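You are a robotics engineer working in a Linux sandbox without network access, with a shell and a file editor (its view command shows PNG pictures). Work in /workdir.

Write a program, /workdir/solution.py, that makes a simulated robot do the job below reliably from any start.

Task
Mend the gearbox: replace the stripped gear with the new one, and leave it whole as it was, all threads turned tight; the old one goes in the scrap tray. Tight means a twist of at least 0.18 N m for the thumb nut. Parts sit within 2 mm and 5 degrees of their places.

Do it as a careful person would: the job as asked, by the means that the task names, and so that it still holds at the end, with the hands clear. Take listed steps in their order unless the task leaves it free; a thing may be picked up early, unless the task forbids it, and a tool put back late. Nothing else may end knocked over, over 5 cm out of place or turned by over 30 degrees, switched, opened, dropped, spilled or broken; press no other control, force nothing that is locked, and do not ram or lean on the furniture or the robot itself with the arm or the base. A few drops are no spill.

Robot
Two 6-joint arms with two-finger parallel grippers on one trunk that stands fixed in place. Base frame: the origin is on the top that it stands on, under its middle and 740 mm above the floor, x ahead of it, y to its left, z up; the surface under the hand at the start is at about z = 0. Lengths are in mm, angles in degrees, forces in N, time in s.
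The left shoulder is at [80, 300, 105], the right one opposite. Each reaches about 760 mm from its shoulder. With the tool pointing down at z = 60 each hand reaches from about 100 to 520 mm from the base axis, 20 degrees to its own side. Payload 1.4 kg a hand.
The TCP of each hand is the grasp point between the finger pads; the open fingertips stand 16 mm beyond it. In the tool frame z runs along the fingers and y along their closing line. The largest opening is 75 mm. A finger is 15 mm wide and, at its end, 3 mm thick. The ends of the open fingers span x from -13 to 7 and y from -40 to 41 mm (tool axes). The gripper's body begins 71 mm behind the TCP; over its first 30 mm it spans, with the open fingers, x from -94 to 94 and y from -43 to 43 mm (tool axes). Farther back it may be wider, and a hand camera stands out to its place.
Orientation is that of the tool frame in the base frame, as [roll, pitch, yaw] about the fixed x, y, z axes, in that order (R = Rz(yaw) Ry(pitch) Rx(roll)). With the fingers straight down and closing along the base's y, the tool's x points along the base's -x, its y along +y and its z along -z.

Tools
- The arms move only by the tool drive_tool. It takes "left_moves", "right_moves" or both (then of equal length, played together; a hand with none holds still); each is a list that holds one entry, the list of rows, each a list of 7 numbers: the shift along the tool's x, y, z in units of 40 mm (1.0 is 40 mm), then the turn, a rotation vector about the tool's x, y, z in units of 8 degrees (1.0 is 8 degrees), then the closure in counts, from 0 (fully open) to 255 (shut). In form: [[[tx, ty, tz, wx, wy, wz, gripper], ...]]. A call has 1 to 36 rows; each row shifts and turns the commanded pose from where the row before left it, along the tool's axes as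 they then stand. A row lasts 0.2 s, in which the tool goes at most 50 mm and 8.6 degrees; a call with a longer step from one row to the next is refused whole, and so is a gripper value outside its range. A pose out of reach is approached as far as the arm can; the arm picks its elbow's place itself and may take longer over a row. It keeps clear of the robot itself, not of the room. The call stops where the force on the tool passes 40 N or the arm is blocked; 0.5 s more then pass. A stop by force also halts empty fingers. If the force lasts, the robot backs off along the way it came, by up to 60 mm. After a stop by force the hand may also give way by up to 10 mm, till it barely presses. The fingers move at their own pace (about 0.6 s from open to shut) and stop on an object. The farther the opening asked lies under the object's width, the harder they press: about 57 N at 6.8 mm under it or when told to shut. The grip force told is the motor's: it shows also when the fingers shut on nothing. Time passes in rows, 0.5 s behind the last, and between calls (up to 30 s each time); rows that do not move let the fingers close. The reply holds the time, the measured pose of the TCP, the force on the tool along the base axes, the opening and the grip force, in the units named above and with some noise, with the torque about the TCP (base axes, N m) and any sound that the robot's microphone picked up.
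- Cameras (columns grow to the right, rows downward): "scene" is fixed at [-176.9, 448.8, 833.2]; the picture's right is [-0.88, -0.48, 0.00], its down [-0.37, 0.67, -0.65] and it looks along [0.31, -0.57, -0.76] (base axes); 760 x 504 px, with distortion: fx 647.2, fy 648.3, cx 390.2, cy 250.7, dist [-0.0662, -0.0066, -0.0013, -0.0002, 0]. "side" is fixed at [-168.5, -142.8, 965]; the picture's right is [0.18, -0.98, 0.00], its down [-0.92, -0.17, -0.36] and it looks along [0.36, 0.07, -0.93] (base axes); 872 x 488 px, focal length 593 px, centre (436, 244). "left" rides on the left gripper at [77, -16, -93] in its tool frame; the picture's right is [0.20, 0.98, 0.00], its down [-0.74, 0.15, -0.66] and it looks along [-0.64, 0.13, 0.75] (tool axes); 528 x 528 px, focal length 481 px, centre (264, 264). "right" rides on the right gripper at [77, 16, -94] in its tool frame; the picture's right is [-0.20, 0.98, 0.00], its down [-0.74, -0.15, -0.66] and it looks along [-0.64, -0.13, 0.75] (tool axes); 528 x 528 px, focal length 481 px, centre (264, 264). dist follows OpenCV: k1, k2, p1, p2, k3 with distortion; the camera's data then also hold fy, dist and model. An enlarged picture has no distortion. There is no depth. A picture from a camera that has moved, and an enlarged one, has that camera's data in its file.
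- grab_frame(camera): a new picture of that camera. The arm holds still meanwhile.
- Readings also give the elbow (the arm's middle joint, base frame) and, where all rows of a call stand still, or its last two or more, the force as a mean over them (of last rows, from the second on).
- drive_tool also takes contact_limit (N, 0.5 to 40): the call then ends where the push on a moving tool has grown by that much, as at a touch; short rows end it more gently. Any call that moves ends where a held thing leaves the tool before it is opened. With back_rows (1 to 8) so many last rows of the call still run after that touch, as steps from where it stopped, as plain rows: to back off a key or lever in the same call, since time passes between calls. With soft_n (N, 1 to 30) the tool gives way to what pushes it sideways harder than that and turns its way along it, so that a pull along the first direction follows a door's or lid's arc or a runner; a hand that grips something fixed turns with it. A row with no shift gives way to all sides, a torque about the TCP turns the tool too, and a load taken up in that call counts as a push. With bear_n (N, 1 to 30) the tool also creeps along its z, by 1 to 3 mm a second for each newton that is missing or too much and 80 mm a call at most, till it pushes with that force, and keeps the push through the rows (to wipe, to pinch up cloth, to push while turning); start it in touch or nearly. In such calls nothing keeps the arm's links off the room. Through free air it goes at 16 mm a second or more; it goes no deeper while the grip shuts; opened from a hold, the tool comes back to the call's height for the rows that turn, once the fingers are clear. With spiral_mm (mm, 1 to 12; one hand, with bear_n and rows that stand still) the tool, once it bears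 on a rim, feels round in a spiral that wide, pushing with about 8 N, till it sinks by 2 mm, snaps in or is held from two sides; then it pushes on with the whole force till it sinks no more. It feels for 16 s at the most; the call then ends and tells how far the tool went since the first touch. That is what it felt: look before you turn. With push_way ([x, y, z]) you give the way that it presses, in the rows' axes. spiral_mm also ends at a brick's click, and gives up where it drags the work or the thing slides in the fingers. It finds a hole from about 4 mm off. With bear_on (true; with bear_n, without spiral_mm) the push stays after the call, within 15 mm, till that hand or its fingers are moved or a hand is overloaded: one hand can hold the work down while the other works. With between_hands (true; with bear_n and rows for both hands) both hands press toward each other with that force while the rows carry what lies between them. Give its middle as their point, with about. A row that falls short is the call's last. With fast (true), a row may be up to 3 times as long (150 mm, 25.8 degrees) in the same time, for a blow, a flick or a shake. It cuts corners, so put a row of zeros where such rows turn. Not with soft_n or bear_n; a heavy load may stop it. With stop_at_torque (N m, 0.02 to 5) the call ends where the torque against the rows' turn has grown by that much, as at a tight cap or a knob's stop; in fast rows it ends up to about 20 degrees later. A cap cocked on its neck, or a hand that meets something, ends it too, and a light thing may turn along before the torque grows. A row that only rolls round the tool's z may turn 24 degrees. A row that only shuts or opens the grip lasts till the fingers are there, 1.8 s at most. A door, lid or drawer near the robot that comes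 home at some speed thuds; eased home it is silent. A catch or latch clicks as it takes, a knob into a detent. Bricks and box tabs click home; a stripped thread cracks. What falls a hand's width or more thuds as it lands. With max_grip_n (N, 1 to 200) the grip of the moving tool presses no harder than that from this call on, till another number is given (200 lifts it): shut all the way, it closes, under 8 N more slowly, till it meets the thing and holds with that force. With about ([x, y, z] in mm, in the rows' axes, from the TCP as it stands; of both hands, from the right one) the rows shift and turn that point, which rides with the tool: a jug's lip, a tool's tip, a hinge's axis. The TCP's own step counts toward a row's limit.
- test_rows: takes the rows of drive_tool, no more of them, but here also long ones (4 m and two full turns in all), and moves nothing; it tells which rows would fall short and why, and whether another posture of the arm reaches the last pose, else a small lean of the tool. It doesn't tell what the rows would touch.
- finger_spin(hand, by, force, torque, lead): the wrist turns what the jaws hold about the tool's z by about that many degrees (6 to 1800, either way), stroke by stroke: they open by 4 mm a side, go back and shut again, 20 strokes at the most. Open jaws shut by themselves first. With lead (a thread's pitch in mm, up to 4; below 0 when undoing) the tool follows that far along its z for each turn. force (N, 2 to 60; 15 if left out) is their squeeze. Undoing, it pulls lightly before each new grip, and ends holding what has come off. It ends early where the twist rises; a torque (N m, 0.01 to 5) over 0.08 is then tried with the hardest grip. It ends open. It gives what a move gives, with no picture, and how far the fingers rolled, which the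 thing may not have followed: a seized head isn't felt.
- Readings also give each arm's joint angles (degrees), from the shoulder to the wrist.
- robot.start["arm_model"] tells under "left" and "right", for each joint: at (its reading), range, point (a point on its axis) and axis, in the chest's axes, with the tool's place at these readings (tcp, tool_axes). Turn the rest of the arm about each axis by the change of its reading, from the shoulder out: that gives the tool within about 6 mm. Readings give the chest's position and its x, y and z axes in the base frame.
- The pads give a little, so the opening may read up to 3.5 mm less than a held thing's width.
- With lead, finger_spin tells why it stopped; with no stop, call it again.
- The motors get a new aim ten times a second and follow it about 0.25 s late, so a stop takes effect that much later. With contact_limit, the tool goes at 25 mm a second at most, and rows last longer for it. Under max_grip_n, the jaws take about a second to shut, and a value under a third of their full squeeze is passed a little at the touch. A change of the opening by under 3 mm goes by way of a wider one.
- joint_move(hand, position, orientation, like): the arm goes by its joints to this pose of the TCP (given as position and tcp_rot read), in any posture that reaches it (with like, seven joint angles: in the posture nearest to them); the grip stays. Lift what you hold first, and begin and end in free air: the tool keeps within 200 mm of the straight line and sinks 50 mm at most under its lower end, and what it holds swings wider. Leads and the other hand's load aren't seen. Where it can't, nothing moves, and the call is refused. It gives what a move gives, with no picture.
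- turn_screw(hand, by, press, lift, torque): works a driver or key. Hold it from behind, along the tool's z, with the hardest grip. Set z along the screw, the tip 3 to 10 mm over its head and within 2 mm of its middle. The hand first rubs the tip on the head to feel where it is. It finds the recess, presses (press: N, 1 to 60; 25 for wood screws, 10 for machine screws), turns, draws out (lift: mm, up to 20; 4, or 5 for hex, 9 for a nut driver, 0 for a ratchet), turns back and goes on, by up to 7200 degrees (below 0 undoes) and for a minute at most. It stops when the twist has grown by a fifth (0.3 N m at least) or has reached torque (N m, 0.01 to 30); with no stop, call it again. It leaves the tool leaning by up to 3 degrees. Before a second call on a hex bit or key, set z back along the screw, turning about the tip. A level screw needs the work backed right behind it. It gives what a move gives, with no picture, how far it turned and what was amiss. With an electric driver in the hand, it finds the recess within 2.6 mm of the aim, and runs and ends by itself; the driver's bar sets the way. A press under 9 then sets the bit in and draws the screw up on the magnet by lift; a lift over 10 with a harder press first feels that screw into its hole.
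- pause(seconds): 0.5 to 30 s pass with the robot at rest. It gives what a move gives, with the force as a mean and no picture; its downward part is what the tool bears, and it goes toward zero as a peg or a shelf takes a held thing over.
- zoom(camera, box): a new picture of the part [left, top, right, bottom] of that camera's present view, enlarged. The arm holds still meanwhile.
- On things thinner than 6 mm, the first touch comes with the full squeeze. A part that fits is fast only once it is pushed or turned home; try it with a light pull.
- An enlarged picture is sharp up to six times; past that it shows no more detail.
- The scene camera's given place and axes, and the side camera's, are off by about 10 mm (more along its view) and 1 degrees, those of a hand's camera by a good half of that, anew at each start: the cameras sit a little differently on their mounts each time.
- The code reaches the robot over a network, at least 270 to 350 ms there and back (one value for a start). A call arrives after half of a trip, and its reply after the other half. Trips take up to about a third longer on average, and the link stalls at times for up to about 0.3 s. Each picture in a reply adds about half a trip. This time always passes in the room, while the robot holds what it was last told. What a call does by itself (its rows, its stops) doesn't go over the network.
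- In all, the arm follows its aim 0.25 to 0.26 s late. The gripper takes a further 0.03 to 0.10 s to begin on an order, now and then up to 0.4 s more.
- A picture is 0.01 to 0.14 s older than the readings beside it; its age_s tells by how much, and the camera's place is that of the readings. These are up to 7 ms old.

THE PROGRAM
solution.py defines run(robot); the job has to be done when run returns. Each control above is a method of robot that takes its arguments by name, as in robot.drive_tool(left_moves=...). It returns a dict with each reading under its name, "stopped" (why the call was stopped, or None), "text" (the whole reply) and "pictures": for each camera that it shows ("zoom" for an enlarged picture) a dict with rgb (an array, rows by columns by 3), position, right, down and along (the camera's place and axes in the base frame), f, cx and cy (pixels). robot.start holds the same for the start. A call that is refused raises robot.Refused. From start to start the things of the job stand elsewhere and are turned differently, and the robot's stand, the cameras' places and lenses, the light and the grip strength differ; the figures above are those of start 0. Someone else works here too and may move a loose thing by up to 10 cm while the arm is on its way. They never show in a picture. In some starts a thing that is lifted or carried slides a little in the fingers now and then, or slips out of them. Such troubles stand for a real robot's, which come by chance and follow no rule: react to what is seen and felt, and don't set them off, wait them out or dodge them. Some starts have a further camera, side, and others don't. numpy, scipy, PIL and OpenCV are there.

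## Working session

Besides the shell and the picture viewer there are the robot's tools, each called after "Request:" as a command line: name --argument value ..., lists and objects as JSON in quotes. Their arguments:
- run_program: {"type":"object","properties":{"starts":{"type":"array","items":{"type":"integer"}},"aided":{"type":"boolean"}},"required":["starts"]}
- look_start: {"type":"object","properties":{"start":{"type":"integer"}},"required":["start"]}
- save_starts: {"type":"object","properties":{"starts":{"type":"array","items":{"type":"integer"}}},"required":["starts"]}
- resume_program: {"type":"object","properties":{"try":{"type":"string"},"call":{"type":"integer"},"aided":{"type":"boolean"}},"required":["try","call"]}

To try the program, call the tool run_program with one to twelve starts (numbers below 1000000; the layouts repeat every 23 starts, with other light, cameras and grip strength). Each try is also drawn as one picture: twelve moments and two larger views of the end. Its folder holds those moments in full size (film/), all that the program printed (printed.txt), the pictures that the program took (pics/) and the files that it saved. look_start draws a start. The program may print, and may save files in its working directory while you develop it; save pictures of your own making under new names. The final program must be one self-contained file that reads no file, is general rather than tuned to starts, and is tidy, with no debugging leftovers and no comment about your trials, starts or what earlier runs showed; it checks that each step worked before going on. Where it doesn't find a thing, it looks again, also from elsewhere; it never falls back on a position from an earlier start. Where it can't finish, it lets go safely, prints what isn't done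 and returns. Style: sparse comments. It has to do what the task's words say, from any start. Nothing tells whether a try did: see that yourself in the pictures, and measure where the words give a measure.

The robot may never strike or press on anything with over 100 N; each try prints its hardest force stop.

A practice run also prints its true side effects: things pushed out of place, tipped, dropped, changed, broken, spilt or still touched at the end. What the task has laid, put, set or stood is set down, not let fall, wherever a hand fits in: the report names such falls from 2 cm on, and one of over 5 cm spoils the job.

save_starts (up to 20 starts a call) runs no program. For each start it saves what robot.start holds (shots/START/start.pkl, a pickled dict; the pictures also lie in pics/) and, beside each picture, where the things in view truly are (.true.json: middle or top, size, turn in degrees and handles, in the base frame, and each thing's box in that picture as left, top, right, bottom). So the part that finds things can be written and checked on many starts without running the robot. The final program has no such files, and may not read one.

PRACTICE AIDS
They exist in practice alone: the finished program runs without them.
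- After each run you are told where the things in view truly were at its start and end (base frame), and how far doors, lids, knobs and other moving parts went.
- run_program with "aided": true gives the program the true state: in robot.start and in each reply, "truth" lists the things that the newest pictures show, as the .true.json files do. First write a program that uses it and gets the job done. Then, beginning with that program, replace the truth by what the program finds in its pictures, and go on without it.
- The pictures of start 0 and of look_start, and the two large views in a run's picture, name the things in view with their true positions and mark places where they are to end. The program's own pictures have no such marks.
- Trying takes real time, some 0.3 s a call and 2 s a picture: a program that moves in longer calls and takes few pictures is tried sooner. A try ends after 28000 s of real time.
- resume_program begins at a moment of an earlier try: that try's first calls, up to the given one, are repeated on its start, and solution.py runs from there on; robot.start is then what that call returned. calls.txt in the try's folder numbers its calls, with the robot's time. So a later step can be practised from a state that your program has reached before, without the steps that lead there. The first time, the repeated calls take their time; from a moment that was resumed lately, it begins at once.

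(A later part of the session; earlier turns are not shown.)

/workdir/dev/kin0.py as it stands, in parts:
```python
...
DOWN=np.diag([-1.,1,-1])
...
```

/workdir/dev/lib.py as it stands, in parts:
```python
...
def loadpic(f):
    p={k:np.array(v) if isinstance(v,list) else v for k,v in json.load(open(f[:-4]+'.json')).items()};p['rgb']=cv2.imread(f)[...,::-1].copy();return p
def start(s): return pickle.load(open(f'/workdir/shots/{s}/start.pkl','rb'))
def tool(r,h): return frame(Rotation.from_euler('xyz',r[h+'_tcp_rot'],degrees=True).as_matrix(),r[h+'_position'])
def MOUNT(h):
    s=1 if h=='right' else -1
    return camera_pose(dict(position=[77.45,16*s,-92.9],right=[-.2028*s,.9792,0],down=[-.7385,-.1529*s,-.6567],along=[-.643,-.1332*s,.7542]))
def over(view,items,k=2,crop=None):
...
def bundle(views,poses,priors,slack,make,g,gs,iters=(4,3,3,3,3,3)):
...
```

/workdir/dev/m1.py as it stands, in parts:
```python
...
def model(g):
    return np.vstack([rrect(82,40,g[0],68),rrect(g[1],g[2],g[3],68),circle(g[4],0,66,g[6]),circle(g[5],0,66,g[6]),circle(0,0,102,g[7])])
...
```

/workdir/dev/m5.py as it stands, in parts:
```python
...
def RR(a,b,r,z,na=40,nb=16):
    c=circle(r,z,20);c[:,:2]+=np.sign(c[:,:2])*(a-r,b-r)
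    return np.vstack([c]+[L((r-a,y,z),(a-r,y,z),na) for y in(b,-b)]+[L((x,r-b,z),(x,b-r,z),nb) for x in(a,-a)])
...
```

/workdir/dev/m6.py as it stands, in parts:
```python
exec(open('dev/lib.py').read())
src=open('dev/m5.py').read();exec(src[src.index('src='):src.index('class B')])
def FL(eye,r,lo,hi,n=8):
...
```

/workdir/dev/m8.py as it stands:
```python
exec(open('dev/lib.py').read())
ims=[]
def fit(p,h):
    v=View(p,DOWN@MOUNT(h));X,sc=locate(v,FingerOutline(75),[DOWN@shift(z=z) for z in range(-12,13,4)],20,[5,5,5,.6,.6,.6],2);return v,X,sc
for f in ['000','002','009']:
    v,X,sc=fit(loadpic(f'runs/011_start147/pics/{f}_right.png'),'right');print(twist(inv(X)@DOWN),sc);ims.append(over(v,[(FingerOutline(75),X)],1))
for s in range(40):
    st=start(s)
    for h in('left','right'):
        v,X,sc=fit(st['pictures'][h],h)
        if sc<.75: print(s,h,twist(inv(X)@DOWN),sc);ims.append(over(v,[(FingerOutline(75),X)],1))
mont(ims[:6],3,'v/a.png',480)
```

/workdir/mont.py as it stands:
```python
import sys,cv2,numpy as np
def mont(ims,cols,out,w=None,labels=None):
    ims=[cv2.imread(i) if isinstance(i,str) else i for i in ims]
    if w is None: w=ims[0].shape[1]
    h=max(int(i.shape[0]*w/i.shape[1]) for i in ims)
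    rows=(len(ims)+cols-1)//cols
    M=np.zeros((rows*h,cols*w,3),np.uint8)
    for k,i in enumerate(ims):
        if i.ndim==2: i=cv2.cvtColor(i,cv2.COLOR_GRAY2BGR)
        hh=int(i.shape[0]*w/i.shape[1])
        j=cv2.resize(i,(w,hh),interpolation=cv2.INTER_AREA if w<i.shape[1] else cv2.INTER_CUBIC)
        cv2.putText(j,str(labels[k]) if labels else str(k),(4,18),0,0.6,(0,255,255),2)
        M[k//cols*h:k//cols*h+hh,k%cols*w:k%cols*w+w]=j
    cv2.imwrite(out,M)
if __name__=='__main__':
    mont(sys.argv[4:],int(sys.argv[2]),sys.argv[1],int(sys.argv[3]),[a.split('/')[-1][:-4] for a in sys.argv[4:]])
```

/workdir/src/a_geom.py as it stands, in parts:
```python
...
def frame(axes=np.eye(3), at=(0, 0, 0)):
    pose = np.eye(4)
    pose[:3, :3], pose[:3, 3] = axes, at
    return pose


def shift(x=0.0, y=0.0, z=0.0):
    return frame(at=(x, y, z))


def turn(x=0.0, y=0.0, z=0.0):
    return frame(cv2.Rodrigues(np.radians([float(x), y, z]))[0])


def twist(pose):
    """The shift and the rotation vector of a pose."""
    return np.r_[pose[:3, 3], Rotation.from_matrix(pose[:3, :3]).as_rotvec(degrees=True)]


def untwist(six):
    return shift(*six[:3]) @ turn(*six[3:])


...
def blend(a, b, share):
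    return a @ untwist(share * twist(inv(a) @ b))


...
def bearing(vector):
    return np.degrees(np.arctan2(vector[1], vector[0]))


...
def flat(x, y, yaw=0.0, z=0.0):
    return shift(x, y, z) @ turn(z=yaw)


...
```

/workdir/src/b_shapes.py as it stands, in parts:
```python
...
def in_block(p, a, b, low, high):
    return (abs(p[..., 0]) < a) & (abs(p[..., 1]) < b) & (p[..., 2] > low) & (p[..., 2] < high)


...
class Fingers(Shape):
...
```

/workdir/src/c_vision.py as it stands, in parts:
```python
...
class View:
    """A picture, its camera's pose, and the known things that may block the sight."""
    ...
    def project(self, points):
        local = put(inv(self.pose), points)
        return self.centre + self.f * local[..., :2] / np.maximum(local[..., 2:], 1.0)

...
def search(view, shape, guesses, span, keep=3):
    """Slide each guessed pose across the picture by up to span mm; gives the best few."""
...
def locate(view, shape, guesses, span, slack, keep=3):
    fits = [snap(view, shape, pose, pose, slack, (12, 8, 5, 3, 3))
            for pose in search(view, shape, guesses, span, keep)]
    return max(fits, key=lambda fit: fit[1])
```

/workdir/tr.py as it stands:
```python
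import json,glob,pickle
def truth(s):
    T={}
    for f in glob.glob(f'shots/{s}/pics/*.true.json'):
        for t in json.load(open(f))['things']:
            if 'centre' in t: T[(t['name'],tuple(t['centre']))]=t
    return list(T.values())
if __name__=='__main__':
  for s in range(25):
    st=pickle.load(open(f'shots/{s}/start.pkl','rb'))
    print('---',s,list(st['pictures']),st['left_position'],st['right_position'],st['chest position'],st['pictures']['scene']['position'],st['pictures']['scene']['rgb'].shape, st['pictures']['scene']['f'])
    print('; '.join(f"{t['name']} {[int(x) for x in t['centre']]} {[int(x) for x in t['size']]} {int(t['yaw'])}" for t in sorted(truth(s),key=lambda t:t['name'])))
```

View /workdir/v/a.png

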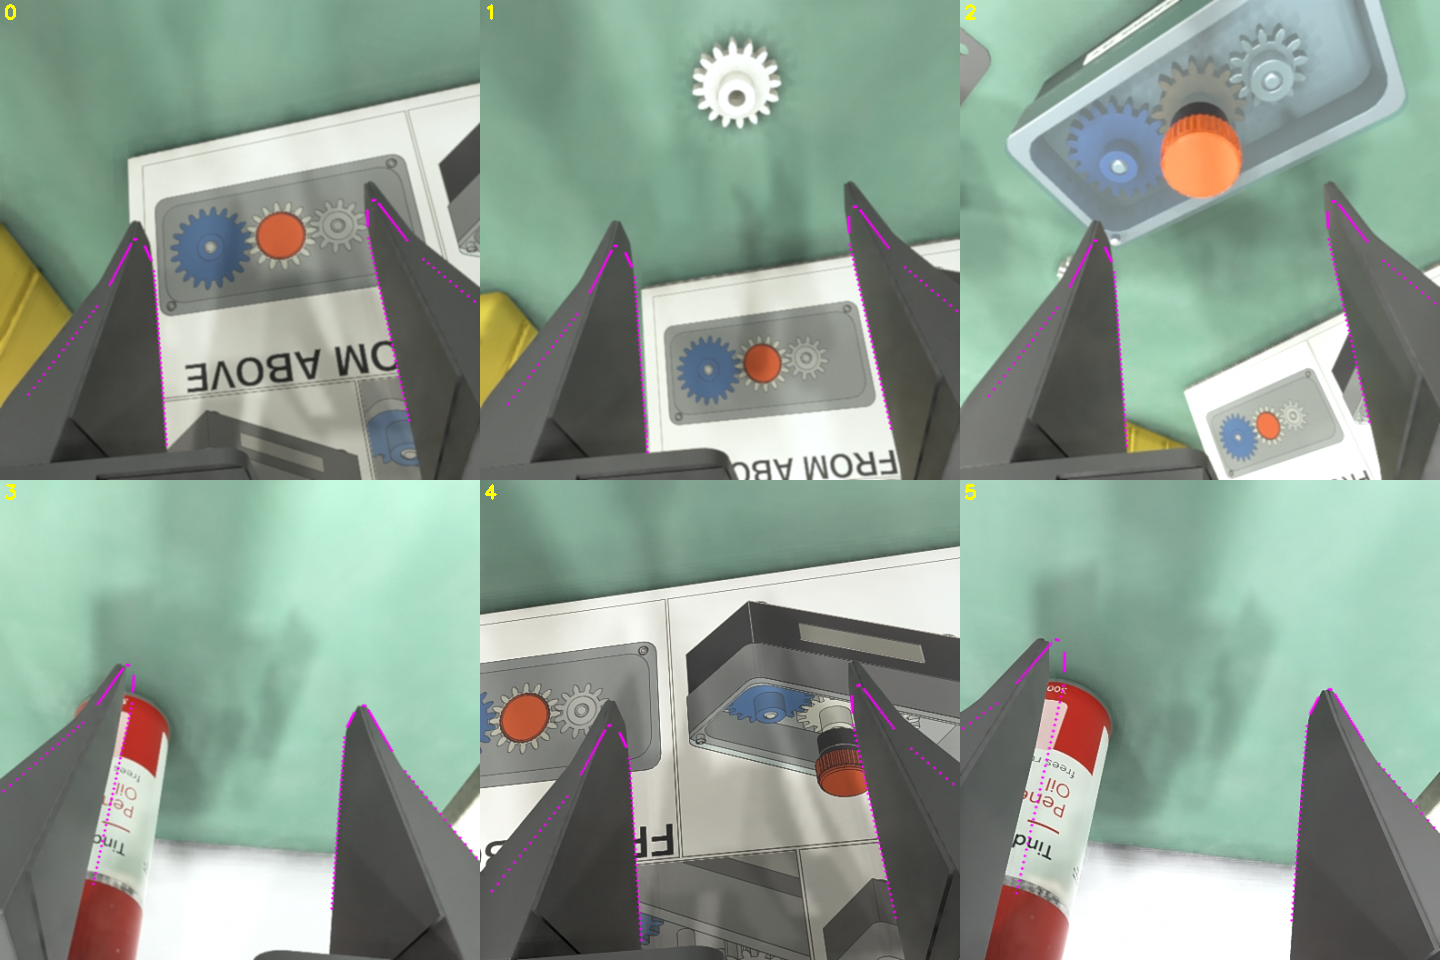

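```bash
cd /workdir && sed -i 's/\[DOWN@shift(z=z) for z in range(-12,13,4)\],20,\[5,5,5,.6,.6,.6\],2/[DOWN@shift(x,0,z) for x in (0,-7,7,-14,14) for z in range(-15,16,3)],20,[5,5,5,.6,.6,.6],6/' dev/m8.py dev/m7.py && (time python3 dev/m8.py) 2>&1 | grep -v '^$' | head -12; cat >> dev/m7.py <<'E'
E
python3 dev/m7.py | tail -10; cat > dev/m9.py <<'E'
exec(open('dev/lib.py').read())
D=pickle.load(open('v/kin.pkl','rb'))
def fk(q,s=1):
    return shift(60,-300*s)@turn(z=s*q[0])@shift(20,0,105)@turn(y=q[1])@shift(z=264)@turn(y=q[2])@shift(-60,0,245)@turn(y=q[3])@shift(z=74)@turn(x=s*(q[4]-90))@turn(z=s*q[5])@shift(44,0,166.2)
for s,L in D.items():
    Q=[np.delete(q,2) for q,T,e in L];E=np.array([e for q,T,e in L])
    def pred(x):
        o=[]
        for q in Q:
            T=fk(q);U=flat(x[6],x[7],0,x[8])@fk(q+x[:6])@untwist([*x[9:14],0]);o.append(np.r_[U[:3,3]-T[:3,3],twist(U@inv(T))[3:]])
        return np.array(o)
    for name,sd in (('joints',[2]*6+[.3]*3+[.3]*3+[.1]*2),('all',[2]*6+[5]*3+[2]*3+[.4]*2)):
        r=least_squares(lambda x:np.r_[((pred(x)-E)/[.3,.3,.3,.1,.1,.1]).ravel(),x/sd],np.zeros(14),diff_step=None,x_scale=1,jac='3-point')
        print(s,name,r.x,'res',(pred(r.x)-E).std(0))
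    print('   mean',E.mean(0),'sd',E.std(0))
E
python3 dev/m9.py
```

```text
[11.6  -1.5  -6.67 -0.11 -0.22 -0.13] 0.8913838072409002
[11.61 -1.5  -6.79 -0.08 -0.17 -0.07] 0.9055388138440787
[11.64 -1.5  -6.8  -0.12 -0.21 -0.12] 0.8925292401531072
real	0m13.441s
user	0m13.172s
sys	0m0.196s
147 mount [11.64 -1.51 -6.79 -0.12 -0.21 -0.13  0.9 ] sd [0.04 0.03 0.06 0.03 0.04 0.04 0.01]
  q [ 46 -12   0 110  82  90  76] err [-0.16  1.97  0.47 -0.77 -2.17 -0.74] 0.86
  q [ 52  -6   0 104  81  90  32] err [-0.63  1.59  0.49 -0.68 -2.35 -1.11] 0.86
  q [ 48  -9   0 112  77  90  58] err [-0.62  1.98  0.4  -0.83 -2.23 -0.72] 0.86
  q [ 62  -4   0 104  81  90 -18] err [-0.78  1.72  2.2  -0.54 -2.32 -1.19] 0.83
  q [ 70 -13   0 110  82  90 -80] err [-0.51  0.58  3.08 -0.2  -2.66 -0.93] 0.85
  q [ 28 -17   0 114  84  90 -90] err [ 0.48 -2.21  5.14 -1.19 -1.96 -0.92] 0.69
  q [ 42 -28   0 121  88  90 -43] err [-0.05 -1.34  4.09 -0.98 -2.18 -0.92] 0.85
  q [ 60 -20   0 115  85  90  40] err [ 0.17  2.31  0.55 -0.58 -2.34 -1.3 ] 0.71
  q [45  2  0 94 83 90 75] err [-0.75  2.95  0.62 -0.88 -2.36 -0.96] 0.85
32 joints [ 1.52 -0.3  -0.23 -0.27  2.24  2.47 -1.22 -0.1  -0.04  0.46  0.11  0.03  0.05  0.09] res [0.48 0.46 0.7  0.18 0.09 0.14]
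32 all [ 1.05  0.03 -0.31 -0.57  2.23  2.   -3.68 -0.28  0.17  0.65  0.06 -0.52  0.06  0.12] res [0.42 0.24 0.61 0.19 0.09 0.14]
   mean [-0.14  1.02  1.58 -0.77 -2.24 -0.97] sd [0.51 1.53 1.68 0.29 0.18 0.14]
55 joints [ 1.55 -0.39 -0.16 -0.26  2.29  2.53 -1.14  0.29 -0.11  0.43  0.11  0.08  0.07  0.13] res [0.63 0.43 0.69 0.17 0.09 0.16]
55 all [ 1.05 -0.16 -0.7   0.01  2.29  2.03 -3.29  0.78 -1.92  0.66  0.01 -0.15  0.07  0.15] res [0.43 0.39 0.65 0.17 0.08 0.16]
   mean [-0.27  1.12  1.44 -0.8  -2.27 -1.  ] sd [0.4  1.46 1.68 0.32 0.2  0.16]
78 joints [ 1.56 -0.22 -0.33 -0.19  2.32  2.59 -1.38 -0.1  -0.08  0.5   0.12  0.05  0.02  0.07] res [0.56 0.47 0.61 0.17 0.09 0.17]
78 all [ 1.04  0.15 -0.62 -0.33  2.31  2.07 -4.11 -0.27 -0.56  0.7   0.06 -0.47  0.02  0.09] res [0.44 0.28 0.49 0.18 0.09 0.17]
   mean [-0.25  1.    1.73 -0.84 -2.26 -1.04] sd [0.37 1.68 1.71 0.3  0.2  0.17]
101 joints [ 1.59 -0.23 -0.31 -0.25  2.31  2.48 -1.41 -0.15 -0.12  0.57  0.23  0.1   0.    0.04] res [0.55 0.52 0.65 0.2  0.07 0.14]
101 all [ 1.08  0.2  -0.95 -0.09  2.3   1.97 -4.17 -0.39 -1.65  0.78  0.15 -0.09  0.01  0.06] res [0.39 0.28 0.56 0.2  0.06 0.14]
   mean [-0.32  1.18  1.52 -0.79 -2.29 -0.9 ] sd [0.51 1.75 1.72 0.27 0.18 0.14]
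124 joints [ 1.54 -0.25 -0.3  -0.25  2.28  2.48 -1.36 -0.14 -0.07  0.52  0.04  0.05 -0.01  0.06] res [0.66 0.47 0.68 0.18 0.1  0.17]
124 all [ 1.03  0.15 -0.57 -0.43  2.27  1.96 -4.14 -0.41 -0.33  0.74 -0.02 -0.38 -0.    0.08] res [0.58 0.24 0.56 0.18 0.1  0.17]
   mean [-0.15  1.02  1.65 -0.75 -2.27 -0.95] sd [0.56 1.6  1.72 0.28 0.2  0.17]
147 joints [ 1.55 -0.25 -0.33 -0.2   2.27  2.51 -1.39 -0.13 -0.03  0.56  0.15  0.01  0.01  0.03] res [0.53 0.51 0.69 0.2  0.09 0.18]
147 all [ 1.02  0.11 -0.25 -0.69  2.27  1.99 -4.18 -0.38  0.89  0.79  0.12 -0.66  0.01  0.05] res [0.44 0.34 0.55 0.2  0.09 0.18]
   mean [-0.32  1.06  1.89 -0.74 -2.28 -0.98] sd [0.42 1.64 1.72 0.27 0.18 0.18]
```

```bash
cd /workdir && cat > src/d_chain.py <<'E'
# ---------------------------------------------------------------- the arm's geometry

class Chain:
    """Kinematics of one arm, with its six moving joints."""

    UPPER, FORE, CRANK, WRIST = 264.0, np.hypot(60, 245), np.degrees(np.arctan2(60, 245)), 74.0
    SHOULDER, TOOL = shift(20, 0, 105), shift(44, 0, 166.2)

    def __init__(self, model, side):
        self.side = side
        self.foot = np.array(model["point"][0][:2], float)
        self.limits = np.delete(np.array(model["range"], float), 2, axis=0)

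    def frames(self, q):
        """Elbow, wrist and tool."""
        shoulder = flat(*self.foot, self.side * q[0]) @ self.SHOULDER
        elbow = shoulder @ turn(y=q[1]) @ shift(z=self.UPPER)
        wrist = elbow @ turn(y=q[2] - self.CRANK) @ shift(z=self.FORE)
        hand = wrist @ turn(y=q[3] + self.CRANK) @ shift(z=self.WRIST) @ turn(x=self.side * (q[4] - 90))
        return elbow, wrist, hand @ turn(z=self.side * q[5]) @ self.TOOL

    def pose(self, q):
        return self.frames(q)[2]

    def joints(self, pose):
        """The joint angles for a pose, whatever their limits; beyond reach, the stretched arm."""
        hand = (pose @ inv(self.TOOL))[:3, 3]
        swing = bearing(hand[:2] - self.foot)
        axes = turn(z=-swing) @ pose
        pitch = np.arctan2(axes[0, 2], axes[2, 2]) % (2 * np.pi)
        out = norm(hand[:2] - self.foot) - self.SHOULDER[0, 3] - self.WRIST * np.sin(pitch)
        up = hand[2] - self.SHOULDER[2, 3] - self.WRIST * np.cos(pitch)
        cosine = (out ** 2 + up ** 2 - self.UPPER ** 2 - self.FORE ** 2) / (2 * self.UPPER * self.FORE)
        bend = np.arccos(np.clip(cosine, -1, 1))
        lean = np.arctan2(out, up) - np.arctan2(self.FORE * np.sin(bend), self.UPPER + self.FORE * np.cos(bend))
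        angles = np.degrees([lean, bend, pitch - lean - bend]) + (0, self.CRANK, -self.CRANK)
        sideways = -np.degrees(np.arcsin(np.clip(axes[1, 2], -1, 1)))
        return np.r_[self.side * swing, angles, 90 + self.side * sideways, self.side * bearing(axes[1, 1::-1])]

    def room(self, q):
        """How far the joint nearest to its limit is from it."""
        return min((q - self.limits[:, 0]).min(), (self.limits[:, 1] - q).min(), q[2] - 2 * self.CRANK)


E
cat > dev/m10.py <<'E'
exec(open('dev/lib.py').read())
st=start(0)
for h,sd in(('right',1),('left',-1)):
    c=Chain(st['arm_model'][h],sd);q=np.delete(st[h+'_joint angles'],2);print(c.joints(tool(st,h))-q,c.joints(c.pose(q+10))-q,c.limits.T)
c=Chain(st['arm_model']['right'],1)
print(set(str(start(s)['arm_model']['right']['range'])+str(start(s)['arm_model']['right']['point'][0]) for s in range(23)))
for d in('011_start32','011_start78','010_start9'):
  log=pickle.load(open(f'runs/{d}/log.pkl','rb'));pq=None;print(d)
  for tag,h,cp,cR,r in log[:30]:
    if 'right_position' not in r or tag=='pic':continue
    qc=c.joints(frame(cR,cp));q=c.joints(tool(r,h))
    if pq is not None: print((qc-pq).round().astype(int),(q-qc),np.delete(r['right_joint angles'],2)-q if d=='011_start32' else r['right_force'])
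    pq=qc
for z in(26,50,70,100,130,150,170):
    o=[]
    for roll in(0,60,105):
        rr=[r for r in range(40,700,5) if c.room(c.joints(flat(60+r,-300,roll,z)@DOWN))>4];o.append((min(rr),max(rr)) if rr else None)
    print(z,o)
E
python3 dev/m10.py
```

```text
[-0.   -0.01  0.13 -0.13 -0.    0.1 ] [10. 10. 10. 10. 10. 10.] [[-148.  -88.    2.  -88.    2. -118.]
 [ 173.  118.  175.   88.  178.  118.]]
[ 0.   -0.    0.09 -0.09  0.    0.  ] [10. 10. 10. 10. 10. 10.] [[-148.  -88.    2.  -88.    2. -118.]
 [ 173.  118.  175.   88.  178.  118.]]
{'[[-148.0, 173.0], [-88.0, 118.0], [0.0, 0.0], [2.0, 175.0], [-88.0, 88.0], [2.0, 178.0], [-118.0, 118.0]][60.0, -300.0, -40.9]'}
011_start32
[  0   2  13 -15   0   0] [-0.01 -0.12 -0.05  0.05 -0.29 -0.01] [-0.01  0.02  0.02 -0.01 -0.01  0.09]
[  0  -2 -19  21   0   0] [-0.19 -0.19  0.4  -0.23 -0.3  -0.09] [ 0.06  0.06 -0.1   0.07 -0.    0.06]
[ 41 -13  11   1   0  71] [ 0.31  0.07  0.22 -0.51  0.05  0.01] [-0.02  0.01 -0.09  0.1  -0.05 -0.02]
[  5   7  -5  -1   0 -45] [-0.19  0.16 -0.04  0.05 -0.11  0.31] [ 0.01  0.01 -0.08 -0.01  0.01  0.01]
[-4 -4  8 -4  0 26] [-0.16  0.22 -0.09 -0.07 -0.08 -0.16] [-0.   -0.02 -0.04  0.11 -0.02 -0.  ]
[ 14   5  -9   4   0 -76] [-0.17  0.18 -0.14 -0.17  0.06 -0.07] [ 0.07 -0.01  0.02  0.02  0.04  0.07]
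[  8  -8   7   1   0 -62] [-0.11 -0.1   0.15 -0.44  0.07  0.09] [ 0.02 -0.03  0.06  0.07 -0.07  0.02]
[-42  -5   3   1   0 -10] [ 0.08  0.14  0.23 -0.38  0.2   0.38] [-0.06  0.02 -0.09  0.07  0.    0.04]
[ 14 -11   7   5   0  47] [-1.5   1.15 -0.47 -0.89 -0.08 -4.3 ] [-0.   -0.01 -0.09  0.    0.08 -0.  ]
[17  9 -5 -4  0 82] [ 0.17 -0.03  0.19  0.12  0.03  0.17] [-0.07  0.06 -0.08  0.04 -0.03 -0.07]
[-15  22 -21  -1   0  35] [ 0.12 -0.16  0.34 -0.13  0.22  0.02] [-0.    0.03 -0.03  0.05 -0.02 -0.01]
011_start78
[  0   2  13 -15   0   0] [-0.37  0.69 -0.41 -0.39 -0.19 -0.17] [0.8, 0.6, 1.0]
[  0  -2 -19  21   0   0] [-0.31  0.02 -0.04  0.01 -0.2  -0.21] [-1.0, -0.3, -0.2]
[ 41 -13  11   1   0  71] [-0.76 -0.49 -0.04  0.29 -0.27 -0.66] [-0.6, -0.7, -0.6]
[  5   7  -5  -1   0 -45] [-0.07  0.2  -0.03  0.16  0.15  0.43] [0.5, -0.1, -0.2]
[-4 -4  8 -4  0 26] [-0.08  0.44 -0.14  0.18  0.19 -0.38] [1.7, 0.8, 1.4]
[ 14   5  -9   4   0 -76] [-0.08  0.05  0.07 -0.22 -0.03  0.12] [-0.1, -0.6, -1.2]
[  8  -8   7   1   0 -62] [-0.13  0.09 -0.04 -0.17 -0.08  0.27] [0.0, 0.0, -0.4]
[-42  -5   3   1   0 -10] [-0.08 -0.14 -0.25  0.29 -0.    0.12] [1.0, -0.2, 0.4]
[ 14 -11   7   5   0  47] [-3.01  1.85 -1.2  -0.94 -0.03 -8.01] [0.4, -0.5, -0.1]
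[17  9 -5 -4  0 82] [ 0.69  0.04  0.44 -0.21  0.02  0.89] [0.9, -0.2, 0.5]
[-15  22 -21  -1   0  35] [ 0.08  0.19  0.63 -0.56  0.17 -0.02] [-0.8, -1.2, -1.0]
010_start9
[-17   1  -1   0   2 104] [-0.09  0.09 -0.35  0.22  0.36 -0.29] [-0.2, 0.3, -0.6]
[-110   13  -11   -1    0  -50] [-0.02 -0.3  -0.62  0.42 -0.01 -0.12] [0.1, 1.3, -0.4]
[  0   4  21 -25   0   0] [-0.02 -0.48 -0.79  0.56 -0.02 -0.12] [-1.1, 0.5, 0.4]
[ 0  2  3 -5  0  0] [ 0.   -1.65 -2.21  3.27 -0.01  0.  ] [-0.3, 0.4, 1.8]
[ 0 -2 -2  3  0  0] [-0.02 -0.01  0.01 -0.   -0.   -0.02] [-0.5, 0.0, -0.2]
[  0  -4 -22  26   0   0] [-0.04  0.09  0.17 -0.16  0.    0.06] [-0.9, -0.6, 0.4]
[109 -14  11   3   0  59] [-0.36 -0.24  0.22 -0.21 -0.02 -0.46] [-0.8, -0.5, -0.3]
[-2  0  9 -9 -2 -3] [-0.36 -0.47  0.21 -0.15  0.23  0.06] [0.1, -1.0, 0.8]
[0 0 0 0 0 0] [-0.44 -0.47  0.28 -0.14  0.29 -0.12] [0.7, -0.2, -0.1]
[0 0 0 0 0 0] [-0.56 -0.38  0.31 -0.11  0.26 -0.25] [-0.1, -0.7, 0.3]
[ 0  0  5 -5  0 -1] [-0.55 -0.2  -0.02 -0.05  0.09 -0.45] [-0.5, 0.4, -0.4]
[0 0 0 0 0 0] [-0.46 -0.23  0.05 -0.09  0.09 -0.37] [0.5, -0.7, 0.1]
[0 0 0 0 0 0] [-0.21 -0.24  0.03  0.18  0.26 -0.23] [-0.4, 0.0, 0.2]
[ 0 -1 -6  7  0  0] [-0.23 -0.13  0.24 -0.42  0.31 -0.13] [-0.6, 0.7, -0.5]
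[-76  20 -23   4   1 -55] [-0.27  0.34 -0.3   0.01 -0.15  0.04] [-2.2, 0.1, -1.9]
[  0   3  18 -21   0   0] [-0.08  0.3  -0.37  0.01 -0.05  0.04] [1.4, -1.1, -0.9]
[ 0  2  3 -5  0  0] [-0.26 -0.66 -1.8   2.4  -0.15 -0.05] [-0.2, -0.7, -1.1]
[ 0 -1 -2  2  0  0] [ 0.02 -0.11  0.19 -0.08 -0.    0.02] [1.6, -0.4, -0.2]
[ 0 -3 -9 12  0  0] [ 0.21 -0.14  0.52 -0.28 -0.01  0.21] [-0.5, 0.0, -1.3]
[  0  -1 -10  11   0   0] [ 0.07 -0.21  0.59 -0.18 -0.01  0.17] [-0.2, 0.4, -0.5]
[ 76 -20  21  -2  -1  54] [-0.04 -0.28  0.26 -0.03 -0.24 -0.15] [0.2, -0.3, 0.5]
[0 0 0 0 0 0] [ 0.07 -0.37  0.37 -0.05 -0.24 -0.04] [-0.5, -0.4, -0.1]
[0 0 0 0 0 0] [ 0.11 -0.34  0.41 -0.07 -0.32  0.  ] [-0.7, -0.7, -0.7]
[  1   1  11 -12   0   1] [ 0.12 -0.15  0.08 -0.08 -0.26 -0.08] [0.4, 0.8, 0.6]
26 [(40, 455), (40, 475), (40, 510)]
50 [(40, 440), (40, 460), (45, 495)]
70 [(40, 425), (40, 445), (70, 480)]
100 [(55, 395), (70, 415), (105, 450)]
130 [(100, 350), (120, 370), (150, 405)]
150 [(145, 305), (165, 325), (200, 360)]
170 [None, None, None]
```

```bash
cd /workdir && cat > dev/e2.py <<'E'
def run(robot):
    st=robot.start;c=Chain(st['arm_model']['right'],1);out=open('o.txt','w')
    T0=frame(Rotation.from_euler('xyz',st['right_tcp_rot'],degrees=True).as_matrix(),st['right_position']);q0=c.joints(T0)
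    seen=set()
    def test(T):
        q=c.joints(T)
        if c.room(q)<2: return '.'
        qa=np.array([0,-10,100,80,90,0.]);qb=qa.copy();qb[0]=min(q[0],75);qb[5]=q[5]
        qr=np.array([0,-20,118,82,90,q[5]])
        Q=[q0+(qa-q0)*k/3 for k in(1,2,3)]+[qa+(qr-qa)*k/3 for k in(1,2,3)]
        qc=qr.copy();qc[0]=q[0];Q+=[qr+(qc-qr)*k/8 for k in range(1,9)]+[qc+(q-qc)*k/6 for k in range(1,7)]
        P=[T0]+[c.pose(x) for x in Q];rows=[[*map(float,twist(inv(a)@b)/[40,40,40,8,8,8]),130] for a,b in zip(P,P[1:])]
        try: r=robot.test_rows(right_moves=[rows])
        except robot.Refused as e: print(e,file=out);return 'R'
        t=r['text']
        if 'fall short' in t and len(seen)<4 and t not in seen: seen.add(t)
        import re
        if 'would fall short' not in t: seen.add(t[:200]);return 'o'
        m=re.search(r'rows? (\d+)',t);return 'x' if not m or int(m[1])>14 else 'p'
    for name,x,y in(('22',-24,-279),('12',3,-175),('18',25,-89),('2',21,-167),('13',98,-18),('17',58,-83)):
        az=bearing((x-60,y+300))
        for lean in((0,10,20,30) if name=='22' else (0,)):
            print(name,lean,''.join(test(flat(x,y,az,26)@turn(y=lean)@turn(z=roll)@DOWN) for roll in range(-150,151,15)),file=out)
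    for r in(100,120,140,160,180):
        for z in (26,72):
            print(r,z,''.join(test(flat(60+r,-300,roll,z)@DOWN) for roll in range(-150,151,15)),file=out)
    print(*seen,sep='\n--\n',file=out);out.close()
E
cat src/[a-d]_*.py dev/e2.py > solution.py
```

```text
(no output)
```

Request:
run_program --starts '[22]'

```text
start 22: the program ran to its end; ended at 91 s after 304 calls; force stops 0; side effects: none; picture: runs/012_start22/film.png
truly, at the start (base frame, mm): wrist gearbox middle [144.0, -101.0, 46.0], turned -119.0 degrees; steel pinion middle [161.0, -70.0, 56.0], turned -104.0 degrees; output gear middle [122.0, -141.0, 56.0], turned -110.0 degrees; new gear middle [-24.0, -279.0, 10.0], turned 173.0 degrees; clear cover middle [144.0, -101.0, 76.0], turned -119.0 degrees; thumb nut middle [144.0, -101.0, 93.0], turned -119.0 degrees; stripped gear middle [144.0, -101.0, 56.0], turned -119.0 degrees; scrap tray top [160.0, 130.0, 4.0], turned -90.0 degrees; lid middle [475.0, 190.0, 153.0], turned -80.0 degrees; penetrating oil can middle [475.0, 190.0, 81.0], turned -80.0 degrees; leaflet middle [438.0, -215.0, 133.0], turned -83.0 degrees; spacer sleeve middle [210.0, 240.0, 15.0], turned -80.0 degrees; scrap tray middle [160.0, 130.0, 15.0], turned -90.0 degrees; parts bin middle [475.0, -560.0, 63.0], turned -90.0 degrees; parts bin middle [475.0, 680.0, 63.0], turned -93.0 degrees
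truly, at the end (base frame, mm): wrist gearbox middle [144.0, -101.0, 46.0], turned -119.0 degrees; steel pinion middle [161.0, -70.0, 56.0], turned -104.0 degrees; output gear middle [122.0, -141.0, 56.0], turned -110.0 degrees; new gear middle [-24.0, -279.0, 10.0], turned 173.0 degrees; clear cover middle [144.0, -101.0, 76.0], turned -119.0 degrees; thumb nut middle [144.0, -101.0, 93.0], turned -119.0 degrees; stripped gear middle [144.0, -101.0, 56.0], turned -119.0 degrees; scrap tray top [160.0, 130.0, 4.0], turned -90.0 degrees; lid middle [475.0, 190.0, 153.0], turned -80.0 degrees; penetrating oil can middle [475.0, 190.0, 81.0], turned -80.0 degrees; leaflet middle [438.0, -215.0, 133.0], turned -83.0 degrees; spacer sleeve middle [210.0, 240.0, 15.0], turned -80.0 degrees; scrap tray middle [160.0, 130.0, 15.0], turned -90.0 degrees; parts bin middle [475.0, -560.0, 63.0], turned -90.0 degrees; parts bin middle [475.0, 680.0, 63.0], turned -93.0 degrees
```

```bash
cd /workdir && cut -c1-600 runs/012*/o.txt
```

```text
22 0 .xxxxxxxoxx..........
22 10 .xxxxxxxoxxx.........
22 20 ..xxxxxooxxx.........
22 30 ..xxxxxoooxx.........
12 0 ..xxxxxxooxxxooxxxx..
18 0 ..oxxxxxxxxxxxxxxxx..
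2 0 ..xxxxxxooxxxooxxxx..
13 0 ..ooxxoooxxxxxxxxxx..
17 0 ..xoooxxxxxxxxxxxxx..
100 26 .xxxxxxooxxxxxxxxxxx.
100 72 .xxxxxxoooxxxxxxxxxx.
120 26 .xxxxxoooxxxxooxxxxx.
120 72 .xxxxxooooxxxooxxxxx.
140 26 ..xoooooooxxxooooox..
140 72 ..xooooooooooooooox..
160 26 ..ooooooooxxooooooo..
160 72 ..ooooooooooooooooo..
180 26 ..ooooooooooooooooo..
180 72 ..ooooooooooooooooo..
right hand would fall short: row 18, 19, 20 (row 18: the arm would meet the robot's body; short by 29.0 mm and 0.0 degrees; no clear posture reaches the last pose from here)
--
every row is in reach
--
right hand would fall short: row 18, 19, 20 (row 18: the arm would meet the robot's body; short by 18.0 mm and 0.0 degrees; no clear posture reaches the last pose from here)
--
right hand would fall short: row 18, 19, 20 (row 18: the arm would meet the robot's body; short by 15.0 mm and 0.0 degrees; no clear posture reaches the last pose from here)
--
right hand would fall short: row 18, 19, 20 (row 18: the arm would meet the robot's body; short by 21.0 mm and 0.0 degrees; no clear posture reaches the last pose from here)
```

```bash
cd /workdir && cat > dev/e3.py <<'E'
import re,pickle
def run(robot):
    st=robot.start;c=Chain(st['arm_model']['right'],1);out=open('o.txt','w');data=[]
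    T0=frame(Rotation.from_euler('xyz',st['right_tcp_rot'],degrees=True).as_matrix(),st['right_position']);q0=c.joints(T0)
    def rows(P,g): return [[*map(float,twist(inv(a)@b)/[40,40,40,8,8,8]),g] for a,b in zip(P,P[1:])]
    qa=np.array([20,-5,105,80,90,0.]);T1=c.pose(qa)
    robot.drive_tool(right_moves=[rows([T0]+[c.pose(q0+(qa-q0)*k/8) for k in range(1,9)],0)])
    why=set()
    def march(P,g):
        P=[p for p in P if c.room(c.joints(p))>2][:33]
        if not P: return None,'.'
        q=c.joints(P[0]);t=robot.test_rows(right_moves=[rows([T1,c.pose((2*qa+q)/3),c.pose((qa+2*q)/3)]+P,g)])['text']
        m=re.search(r'\(row (\d+): ([^;]*)',t)
        if not m: data.append((P,len(P),g,''));return P[-1],'+'
        k=int(m[1])-3;why.add(m[2]);data.append((P,k,g,m[2]))
        return (P[k-1],' ') if k>0 else (None,'x')
    for g in(0,130):
        robot.drive_tool(right_moves=[[[0,0,0,0,0,0,g]]])
        print('opening',g,file=out)
        for az,zs in((40,(26,50,75,100,130) if g else (26,)),(150,(26,50) if g else ())):
          for z in zs:
            o=[]
            for q5 in range(-112,113,16):
                P=[flat(60,-300,az)@flat(r,0,-q5,z)@DOWN@shift(44) for r in range(250,85,-5)]
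                p,f=march(P,g);o.append('   '+f if p is None else f"{norm((p@shift(-44))[:2,3]-(60,-300)):3.0f}{f}")
            print('base',az,'%3d'%z,*o,file=out)
        for z in((26,50,75,100,130) if g else (26,)):
            o=[]
            for yaw in range(-20,200,15):
                p,f=march([flat(0,0,-60)@flat(r,0,60+yaw,z)@DOWN for r in range(200,35,-5)],g);o.append('   '+f if p is None else f"{norm(p[:2,3]):3.0f}{f}")
            print('mast','%3d'%z,*o,file=out)
        for z in((26,50,75,100,130) if g else (26,)):
            o=[]
            for yaw in range(-40,180,15):
                p,f=march([flat(r,0,yaw,z)@DOWN for r in range(200,35,-5)],g);o.append('   '+f if p is None else f"{norm(p[:2,3]):3.0f}{f}")
            print('mst0','%3d'%z,*o,file=out)
    print(why,file=out);out.close();pickle.dump(data,open('d.pkl','wb'))
E
cat src/[a-d]_*.py dev/e3.py > solution.py
```

```text
(no output)
```

Request:
run_program --starts '[22]'

```text
start 22: the program ran to its end; ended at 95 s after 303 calls; force stops 0; side effects: none; picture: runs/013_start22/film.png
truly, at the start (base frame, mm): wrist gearbox middle [144.0, -101.0, 46.0], turned -119.0 degrees; steel pinion middle [161.0, -70.0, 56.0], turned -104.0 degrees; output gear middle [122.0, -141.0, 56.0], turned -110.0 degrees; new gear middle [-24.0, -279.0, 10.0], turned 173.0 degrees; clear cover middle [144.0, -101.0, 76.0], turned -119.0 degrees; thumb nut middle [144.0, -101.0, 93.0], turned -119.0 degrees; stripped gear middle [144.0, -101.0, 56.0], turned -119.0 degrees; scrap tray top [160.0, 130.0, 4.0], turned -90.0 degrees; lid middle [475.0, 190.0, 153.0], turned -80.0 degrees; penetrating oil can middle [475.0, 190.0, 81.0], turned -80.0 degrees; leaflet middle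 [438.0, -215.0, 133.0], turned -83.0 degrees; spacer sleeve middle [210.0, 240.0, 15.0], turned -80.0 degrees; scrap tray middle [160.0, 130.0, 15.0], turned -90.0 degrees; parts bin middle [475.0, -560.0, 63.0], turned -90.0 degrees; parts bin middle [475.0, 680.0, 63.0], turned -93.0 degrees
truly, at the end (base frame, mm): wrist gearbox middle [144.0, -101.0, 46.0], turned -119.0 degrees; steel pinion middle [161.0, -70.0, 56.0], turned -104.0 degrees; output gear middle [122.0, -141.0, 56.0], turned -110.0 degrees; new gear middle [-24.0, -279.0, 10.0], turned 173.0 degrees; clear cover middle [144.0, -101.0, 76.0], turned -119.0 degrees; thumb nut middle [144.0, -101.0, 93.0], turned -119.0 degrees; stripped gear middle [144.0, -101.0, 56.0], turned -119.0 degrees; scrap tray top [160.0, 130.0, 4.0], turned -90.0 degrees; lid middle [475.0, 190.0, 153.0], turned -80.0 degrees; penetrating oil can middle [475.0, 190.0, 81.0], turned -80.0 degrees; leaflet middle [438.0, -215.0, 133.0], turned -83.0 degrees; spacer sleeve middle [210.0, 240.0, 15.0], turned -80.0 degrees; scrap tray middle [160.0, 130.0, 15.0], turned -90.0 degrees; parts bin middle [475.0, 680.0, 63.0], turned -93.0 degrees; parts bin middle [475.0, -560.0, 63.0], turned -90.0 degrees
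```

```bash
cd /workdir && cut -c1-600 runs/013*/o.txt; ls runs/006_start9/pics | grep zoom.png; python3 mont.py v/m.png 2 700 shots/22/pics/000_side.png shots/18/pics/000_scene.png
```

```text
opening 0
base 40  26 140  135  135  140  145  160  205  205  160  135  145  145  150  140  140 
mast  26    x    x    x 105  105  110     x    x    x    x    x    x    x    x    x
mst0  26  95+  65   75  110  105   75   85  100  105  105  110  120  140  140  130 
opening 130
base 40  26 120  115  115  120  130  160  205  205  160  130  130  135  130  120  120 
base 40  50 120  115  115  125  135  150  195  195  130  130  135  130  125  115  120 
base 40  75 110  110  105  115  125  130  170  175  125  130  125  115  105  105  110 
base 40 100  90+  95   95  105  115  125  145  150  125  125  115  105   95   95   90+
base 40 130 130+ 130+ 130+ 130+ 130+ 130+ 130+ 130+ 130+ 130+ 130+ 130+ 130+ 130+ 130+
base 150  26    x    x    x    x    x    x    x    x    x    x    x    x    x    x    x
base 150  50    x    x    x    x    x    x    x    x    x    x    x    x    x    x    x
mast  26    x    x  85   85   85   90     x    x    x    x    x    x    x    x    x
mast  50    x  75   80   80   80   80     x    x    x 110  125  125     x    x    x
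mast  75  95   60   60   65   65   70   80     x 115  110  105  115  115  115  105 
mast 100  95   60   55   55   55   60   55   80  110  105  100  105  105  110  100 
mast 130  85   70   40+  40+  40+  40+  45   60   95  100   95  100  100   90   90 
mst0  26  95+  65   75  110  105   70   80   80   85   85   90  100  120  135  130 
mst0  50  95+  65   65  100  100   70   75   75   80   80   80   90  115  125  120 
mst0  75  95+  45   60   95   90   50   55   60   60   65   65   75   85  110  105 
mst0 100  95+  45   50   85   80   50   55   55   55   55   60   60   80  100   95 
mst0 130  95+  40+  40+  75   70   40+  40+  40+  40+  40+  40+  45   70   90   85 
{"the arm would meet the robot's body"}
010_zoom.png
038_zoom.png
041_zoom.png
042_zoom.png
```

View /workdir/v/m.png

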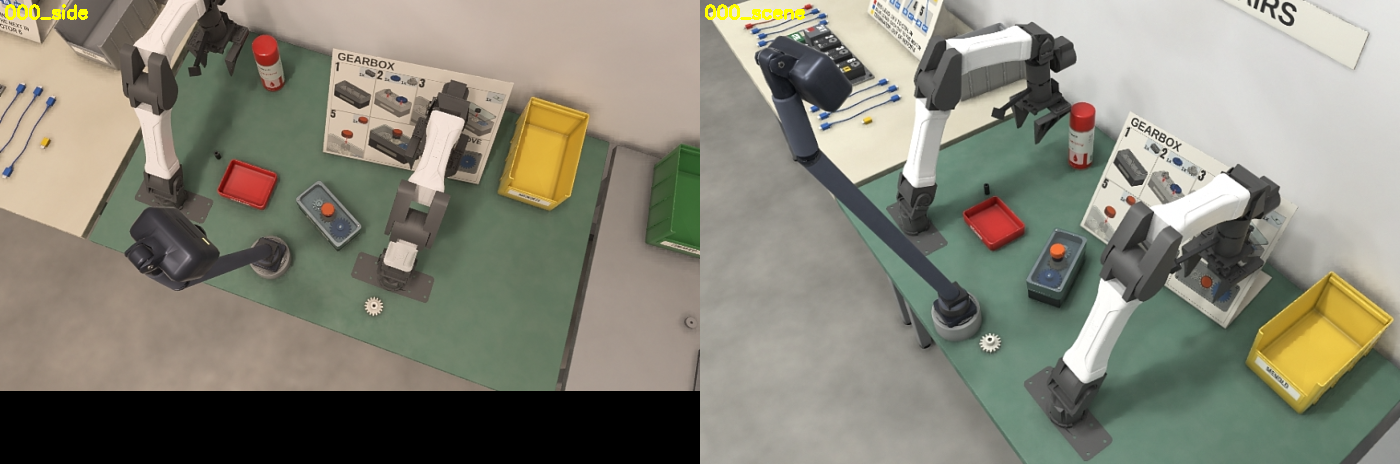

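```bash
cd /workdir && cat > dev/m11.py <<'E'
exec(open('dev/lib.py').read())
a,b=View(start(22)['pictures']['side']),View(start(18)['pictures']['scene'])
for n,pa,pb in(('knee',(180,281),(105,150)),('neck',(262,252),(252,295)),('foot',(271,256),(256,312))):
    r=least_squares(lambda X:np.r_[a.project(X)-np.array(pa)*a.size[0]/700,b.project(X)-np.array(pb)*b.size[0]/700],[0,0,100.]);print(n,r.x,r.fun)
c=Chain(start(22)['arm_model']['right'],1);D=pickle.load(open('runs/013_start22/d.pkl','rb'))
S=[]
for P,k,g,why in D:
    w=75*(1-g/255)
    if k<=0: continue
    if why: S.append((blend(P[k-1],P[k],.5),w,1))
    else: S.append((P[-1],w,0))
T=np.array([s[0] for s in S]);W=np.array([s[1] for s in S]);B=np.array([s[2] for s in S]);Q=[c.joints(t) for t in T]
EL=np.array([c.frames(q)[0][:3,3] for q in Q]);SH=np.array([(flat(*c.foot,q[0])@c.SHOULDER)[:3,3] for q in Q])
def seg(p,a,b):
    a=np.broadcast_to(a,p[:,0].shape)[:,None];b=np.broadcast_to(b,p[:,0].shape)[:,None];d=b-a;t=np.clip(((p-a)*d).sum(-1)/(d*d).sum(-1),0,1);return norm(p-a-t[...,None]*d,axis=-1)
x0=np.array([0,3,8,9, -8,5,-15,17, -22,6,-42,28,  -44,0,-80,50, -44,0,-130,35, 77,16,-100,25, -70,25,-75,20, -20,25,-75,20,   50,45,45,45,45, 0,50,60,20,100.])
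def gap(x):
    H=x[:32].reshape(8,4);pts=[];rs=[]
    for i,h in enumerate(H):
        for sg in((1,-1) if i<3 or i>5 else (1,)):
            p=np.tile(h[:3],(len(W),1));p[:,1]=sg*(p[:,1]+(W/2 if i<3 else 0));pts.append(np.einsum('nij,nj->ni',T[:,:3,:3],p)+T[:,:3,3]);rs.append(h[3])
    p=np.stack(pts,1);rs=np.array(rs);k=x[32:]
    d=np.stack([seg(p,np.array([60,-300,0.]),np.array([60,-300,k[6]]))-k[0],seg(p,SH,EL)-k[1],seg(p,SH,SH+1e-3)-k[2],seg(p,np.array([k[5],0,0.]),np.array([k[5],0,k[7]]))-k[3],seg(p,np.array([-10,0,100.]),np.array([-k[9],0,450]))-k[8]],2)-rs[:,None]
    return d
def res(x):
    d=gap(x).reshape(len(W),-1).min(1);return np.r_[np.where(B,d,np.minimum(d,0))/3,(x-x0)/12]
best=None
rng=np.random.default_rng(0)
for t in range(12):
    r=least_squares(res,x0+rng.normal(0,6,len(x0))*(t>0),loss='soft_l1')
    if best is None or r.cost<best.cost: best=r
x=best.x;print(x[:32].reshape(8,4).round(),x[32:].round(),best.cost,np.percentile(best.fun[:len(W)]*3,[0,5,25,50,75,95,100]))
d=gap(x)[B==1];k=d.reshape(len(d),-1).argmin(1);print(np.bincount(k,minlength=d[0].size).reshape(d[0].shape).T)
E
time python3 dev/m11.py; python3 mont.py v/m.png 3 450 runs/006_start9/pics/0{38,41,42}_zoom.png
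```

```text
knee [-156.77    9.84  536.91] [-2.51  4.74  5.07 -2.22]
neck [ 6.89 31.46 33.98] [-2.53  4.25  4.41 -1.97]
foot [ 6.85 17.01 -9.4 ] [-3.83  6.45  6.63 -2.96]
[[  -5.   -3.   22.    4.]
 [  -2.    5.  -28.   17.]
 [ -56.   -5.  -62.   37.]
 [ -40.  -19. -150.   74.]
 [ -44.    0. -130.   35.]
 [  86.   18.  -86.   12.]
 [ -81.   31.  -45.   12.]
 [ -20.   25.  -75.   20.]] [ 67.  30.  43.  44.  45.  -1.  68.  53.  21. 126.] 84.4544056849241 [-10.09  -4.76  -0.99   0.     1.12   4.15  12.97]
[[ 0  0  6  8  6  2  0  0  4  0  0  0  0]
 [ 0  0  0  0  0  0  0  0  4  0  0  0  0]
 [ 0  0  7  9  6  5  7  0  7  1  1  0  0]
 [20  2 24  3  8  0  0  0  0  9  2  0  0]
 [ 0  0  1  0  9  1  8  0 26 14  4  0  0]]
real	1m19.925s
user	2m38.748s
sys	0m0.068s
```

View /workdir/v/m.png

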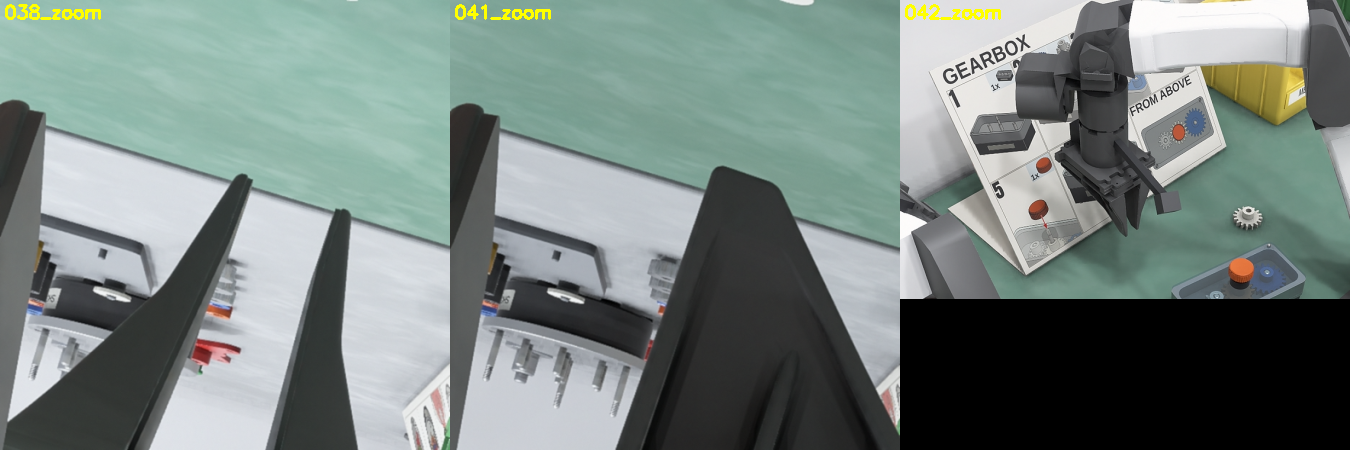

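```bash
cd /workdir && cat > dev/m12.py <<'E'
exec(open('dev/lib.py').read())
src=open('dev/m5.py').read();exec(src[src.index('src='):src.index('class B')])
class T(Shape):
    middle,detail,faint=30,2,4
    def __init__(s,g): s.g=g
    def edges(s,eye): g=s.g;return np.vstack([RR(65,50,g[0],30),RR(g[1],g[2],g[3],30)])
    def inside(s,p): return in_block(p,55,40,0,3)
v=View(loadpic('runs/010_start9/pics/096_right.png'));v.blockers=[(Fingers(40),v.pose@inv(MOUNT('right')))]
g=[8,62,47,6]
p,sc=locate(v,T(g),[flat(210,130,a,z)  for a in(-93,-90,-87) for z in(-5,0,5)],25,[9,9,9,3,3,9]);print(twist(p),sc)
P=[p];g,sd,sc=bundle([v],P,[p],[9,9,9,3,3,9],lambda g,i:T(g),g,2,(8,6,4,3));print(g,sd,sc)
cv2.imwrite('v/a.png',over(v,[(T(g),P[0])],2)[:700])
# colours
from collections import defaultdict
C=defaultdict(list)
for s in range(40):
    st=start(s)
    for cam in('scene','side','left','right'):
        v=View(st['pictures'][cam]);h=v.hsv.reshape(-1,3);m=h[(h[:,0]>35)&(h[:,0]<100)&(h[:,1]>35)]
        if len(m)>20000: C['mat'+('F' if cam in('scene','side') else 'H')].append(np.r_[np.percentile(m,[3,50,97],axis=0).T.ravel()])
for k,v in C.items(): print(k,len(v));print(np.percentile(v,[0,10,50,90,100],axis=0).round())
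E
python3 dev/m12.py
```

```text
[207.9  131.83   4.37  -1.07   1.42 -88.82] 0.6849065625872451
[10.31 62.67 47.57  7.59] [0.42 0.11 0.06 0.43] [0.8]
matF 80
[[ 42.  48.  52.  36.  39.  45.  45.  92. 105.]
 [ 52.  61.  65.  37.  44.  51.  62. 113. 124.]
 [ 66.  73.  74.  42.  53.  61.  77. 125. 144.]
 [ 77.  81.  84.  47.  61. 108.  90. 147. 168.]
 [ 80.  84.  99.  51.  76. 129. 110. 168. 186.]]
matH 80
[[ 38.  48.  51.  36.  38.  44.  51. 115. 138.]
 [ 53.  61.  65.  37.  44.  51.  83. 126. 146.]
 [ 68.  73.  74.  45.  52.  58. 104. 154. 181.]
 [ 76.  80.  82.  50.  58.  65. 135. 190. 214.]
 [ 82.  84.  98.  59.  71.  78. 148. 207. 245.]]
```

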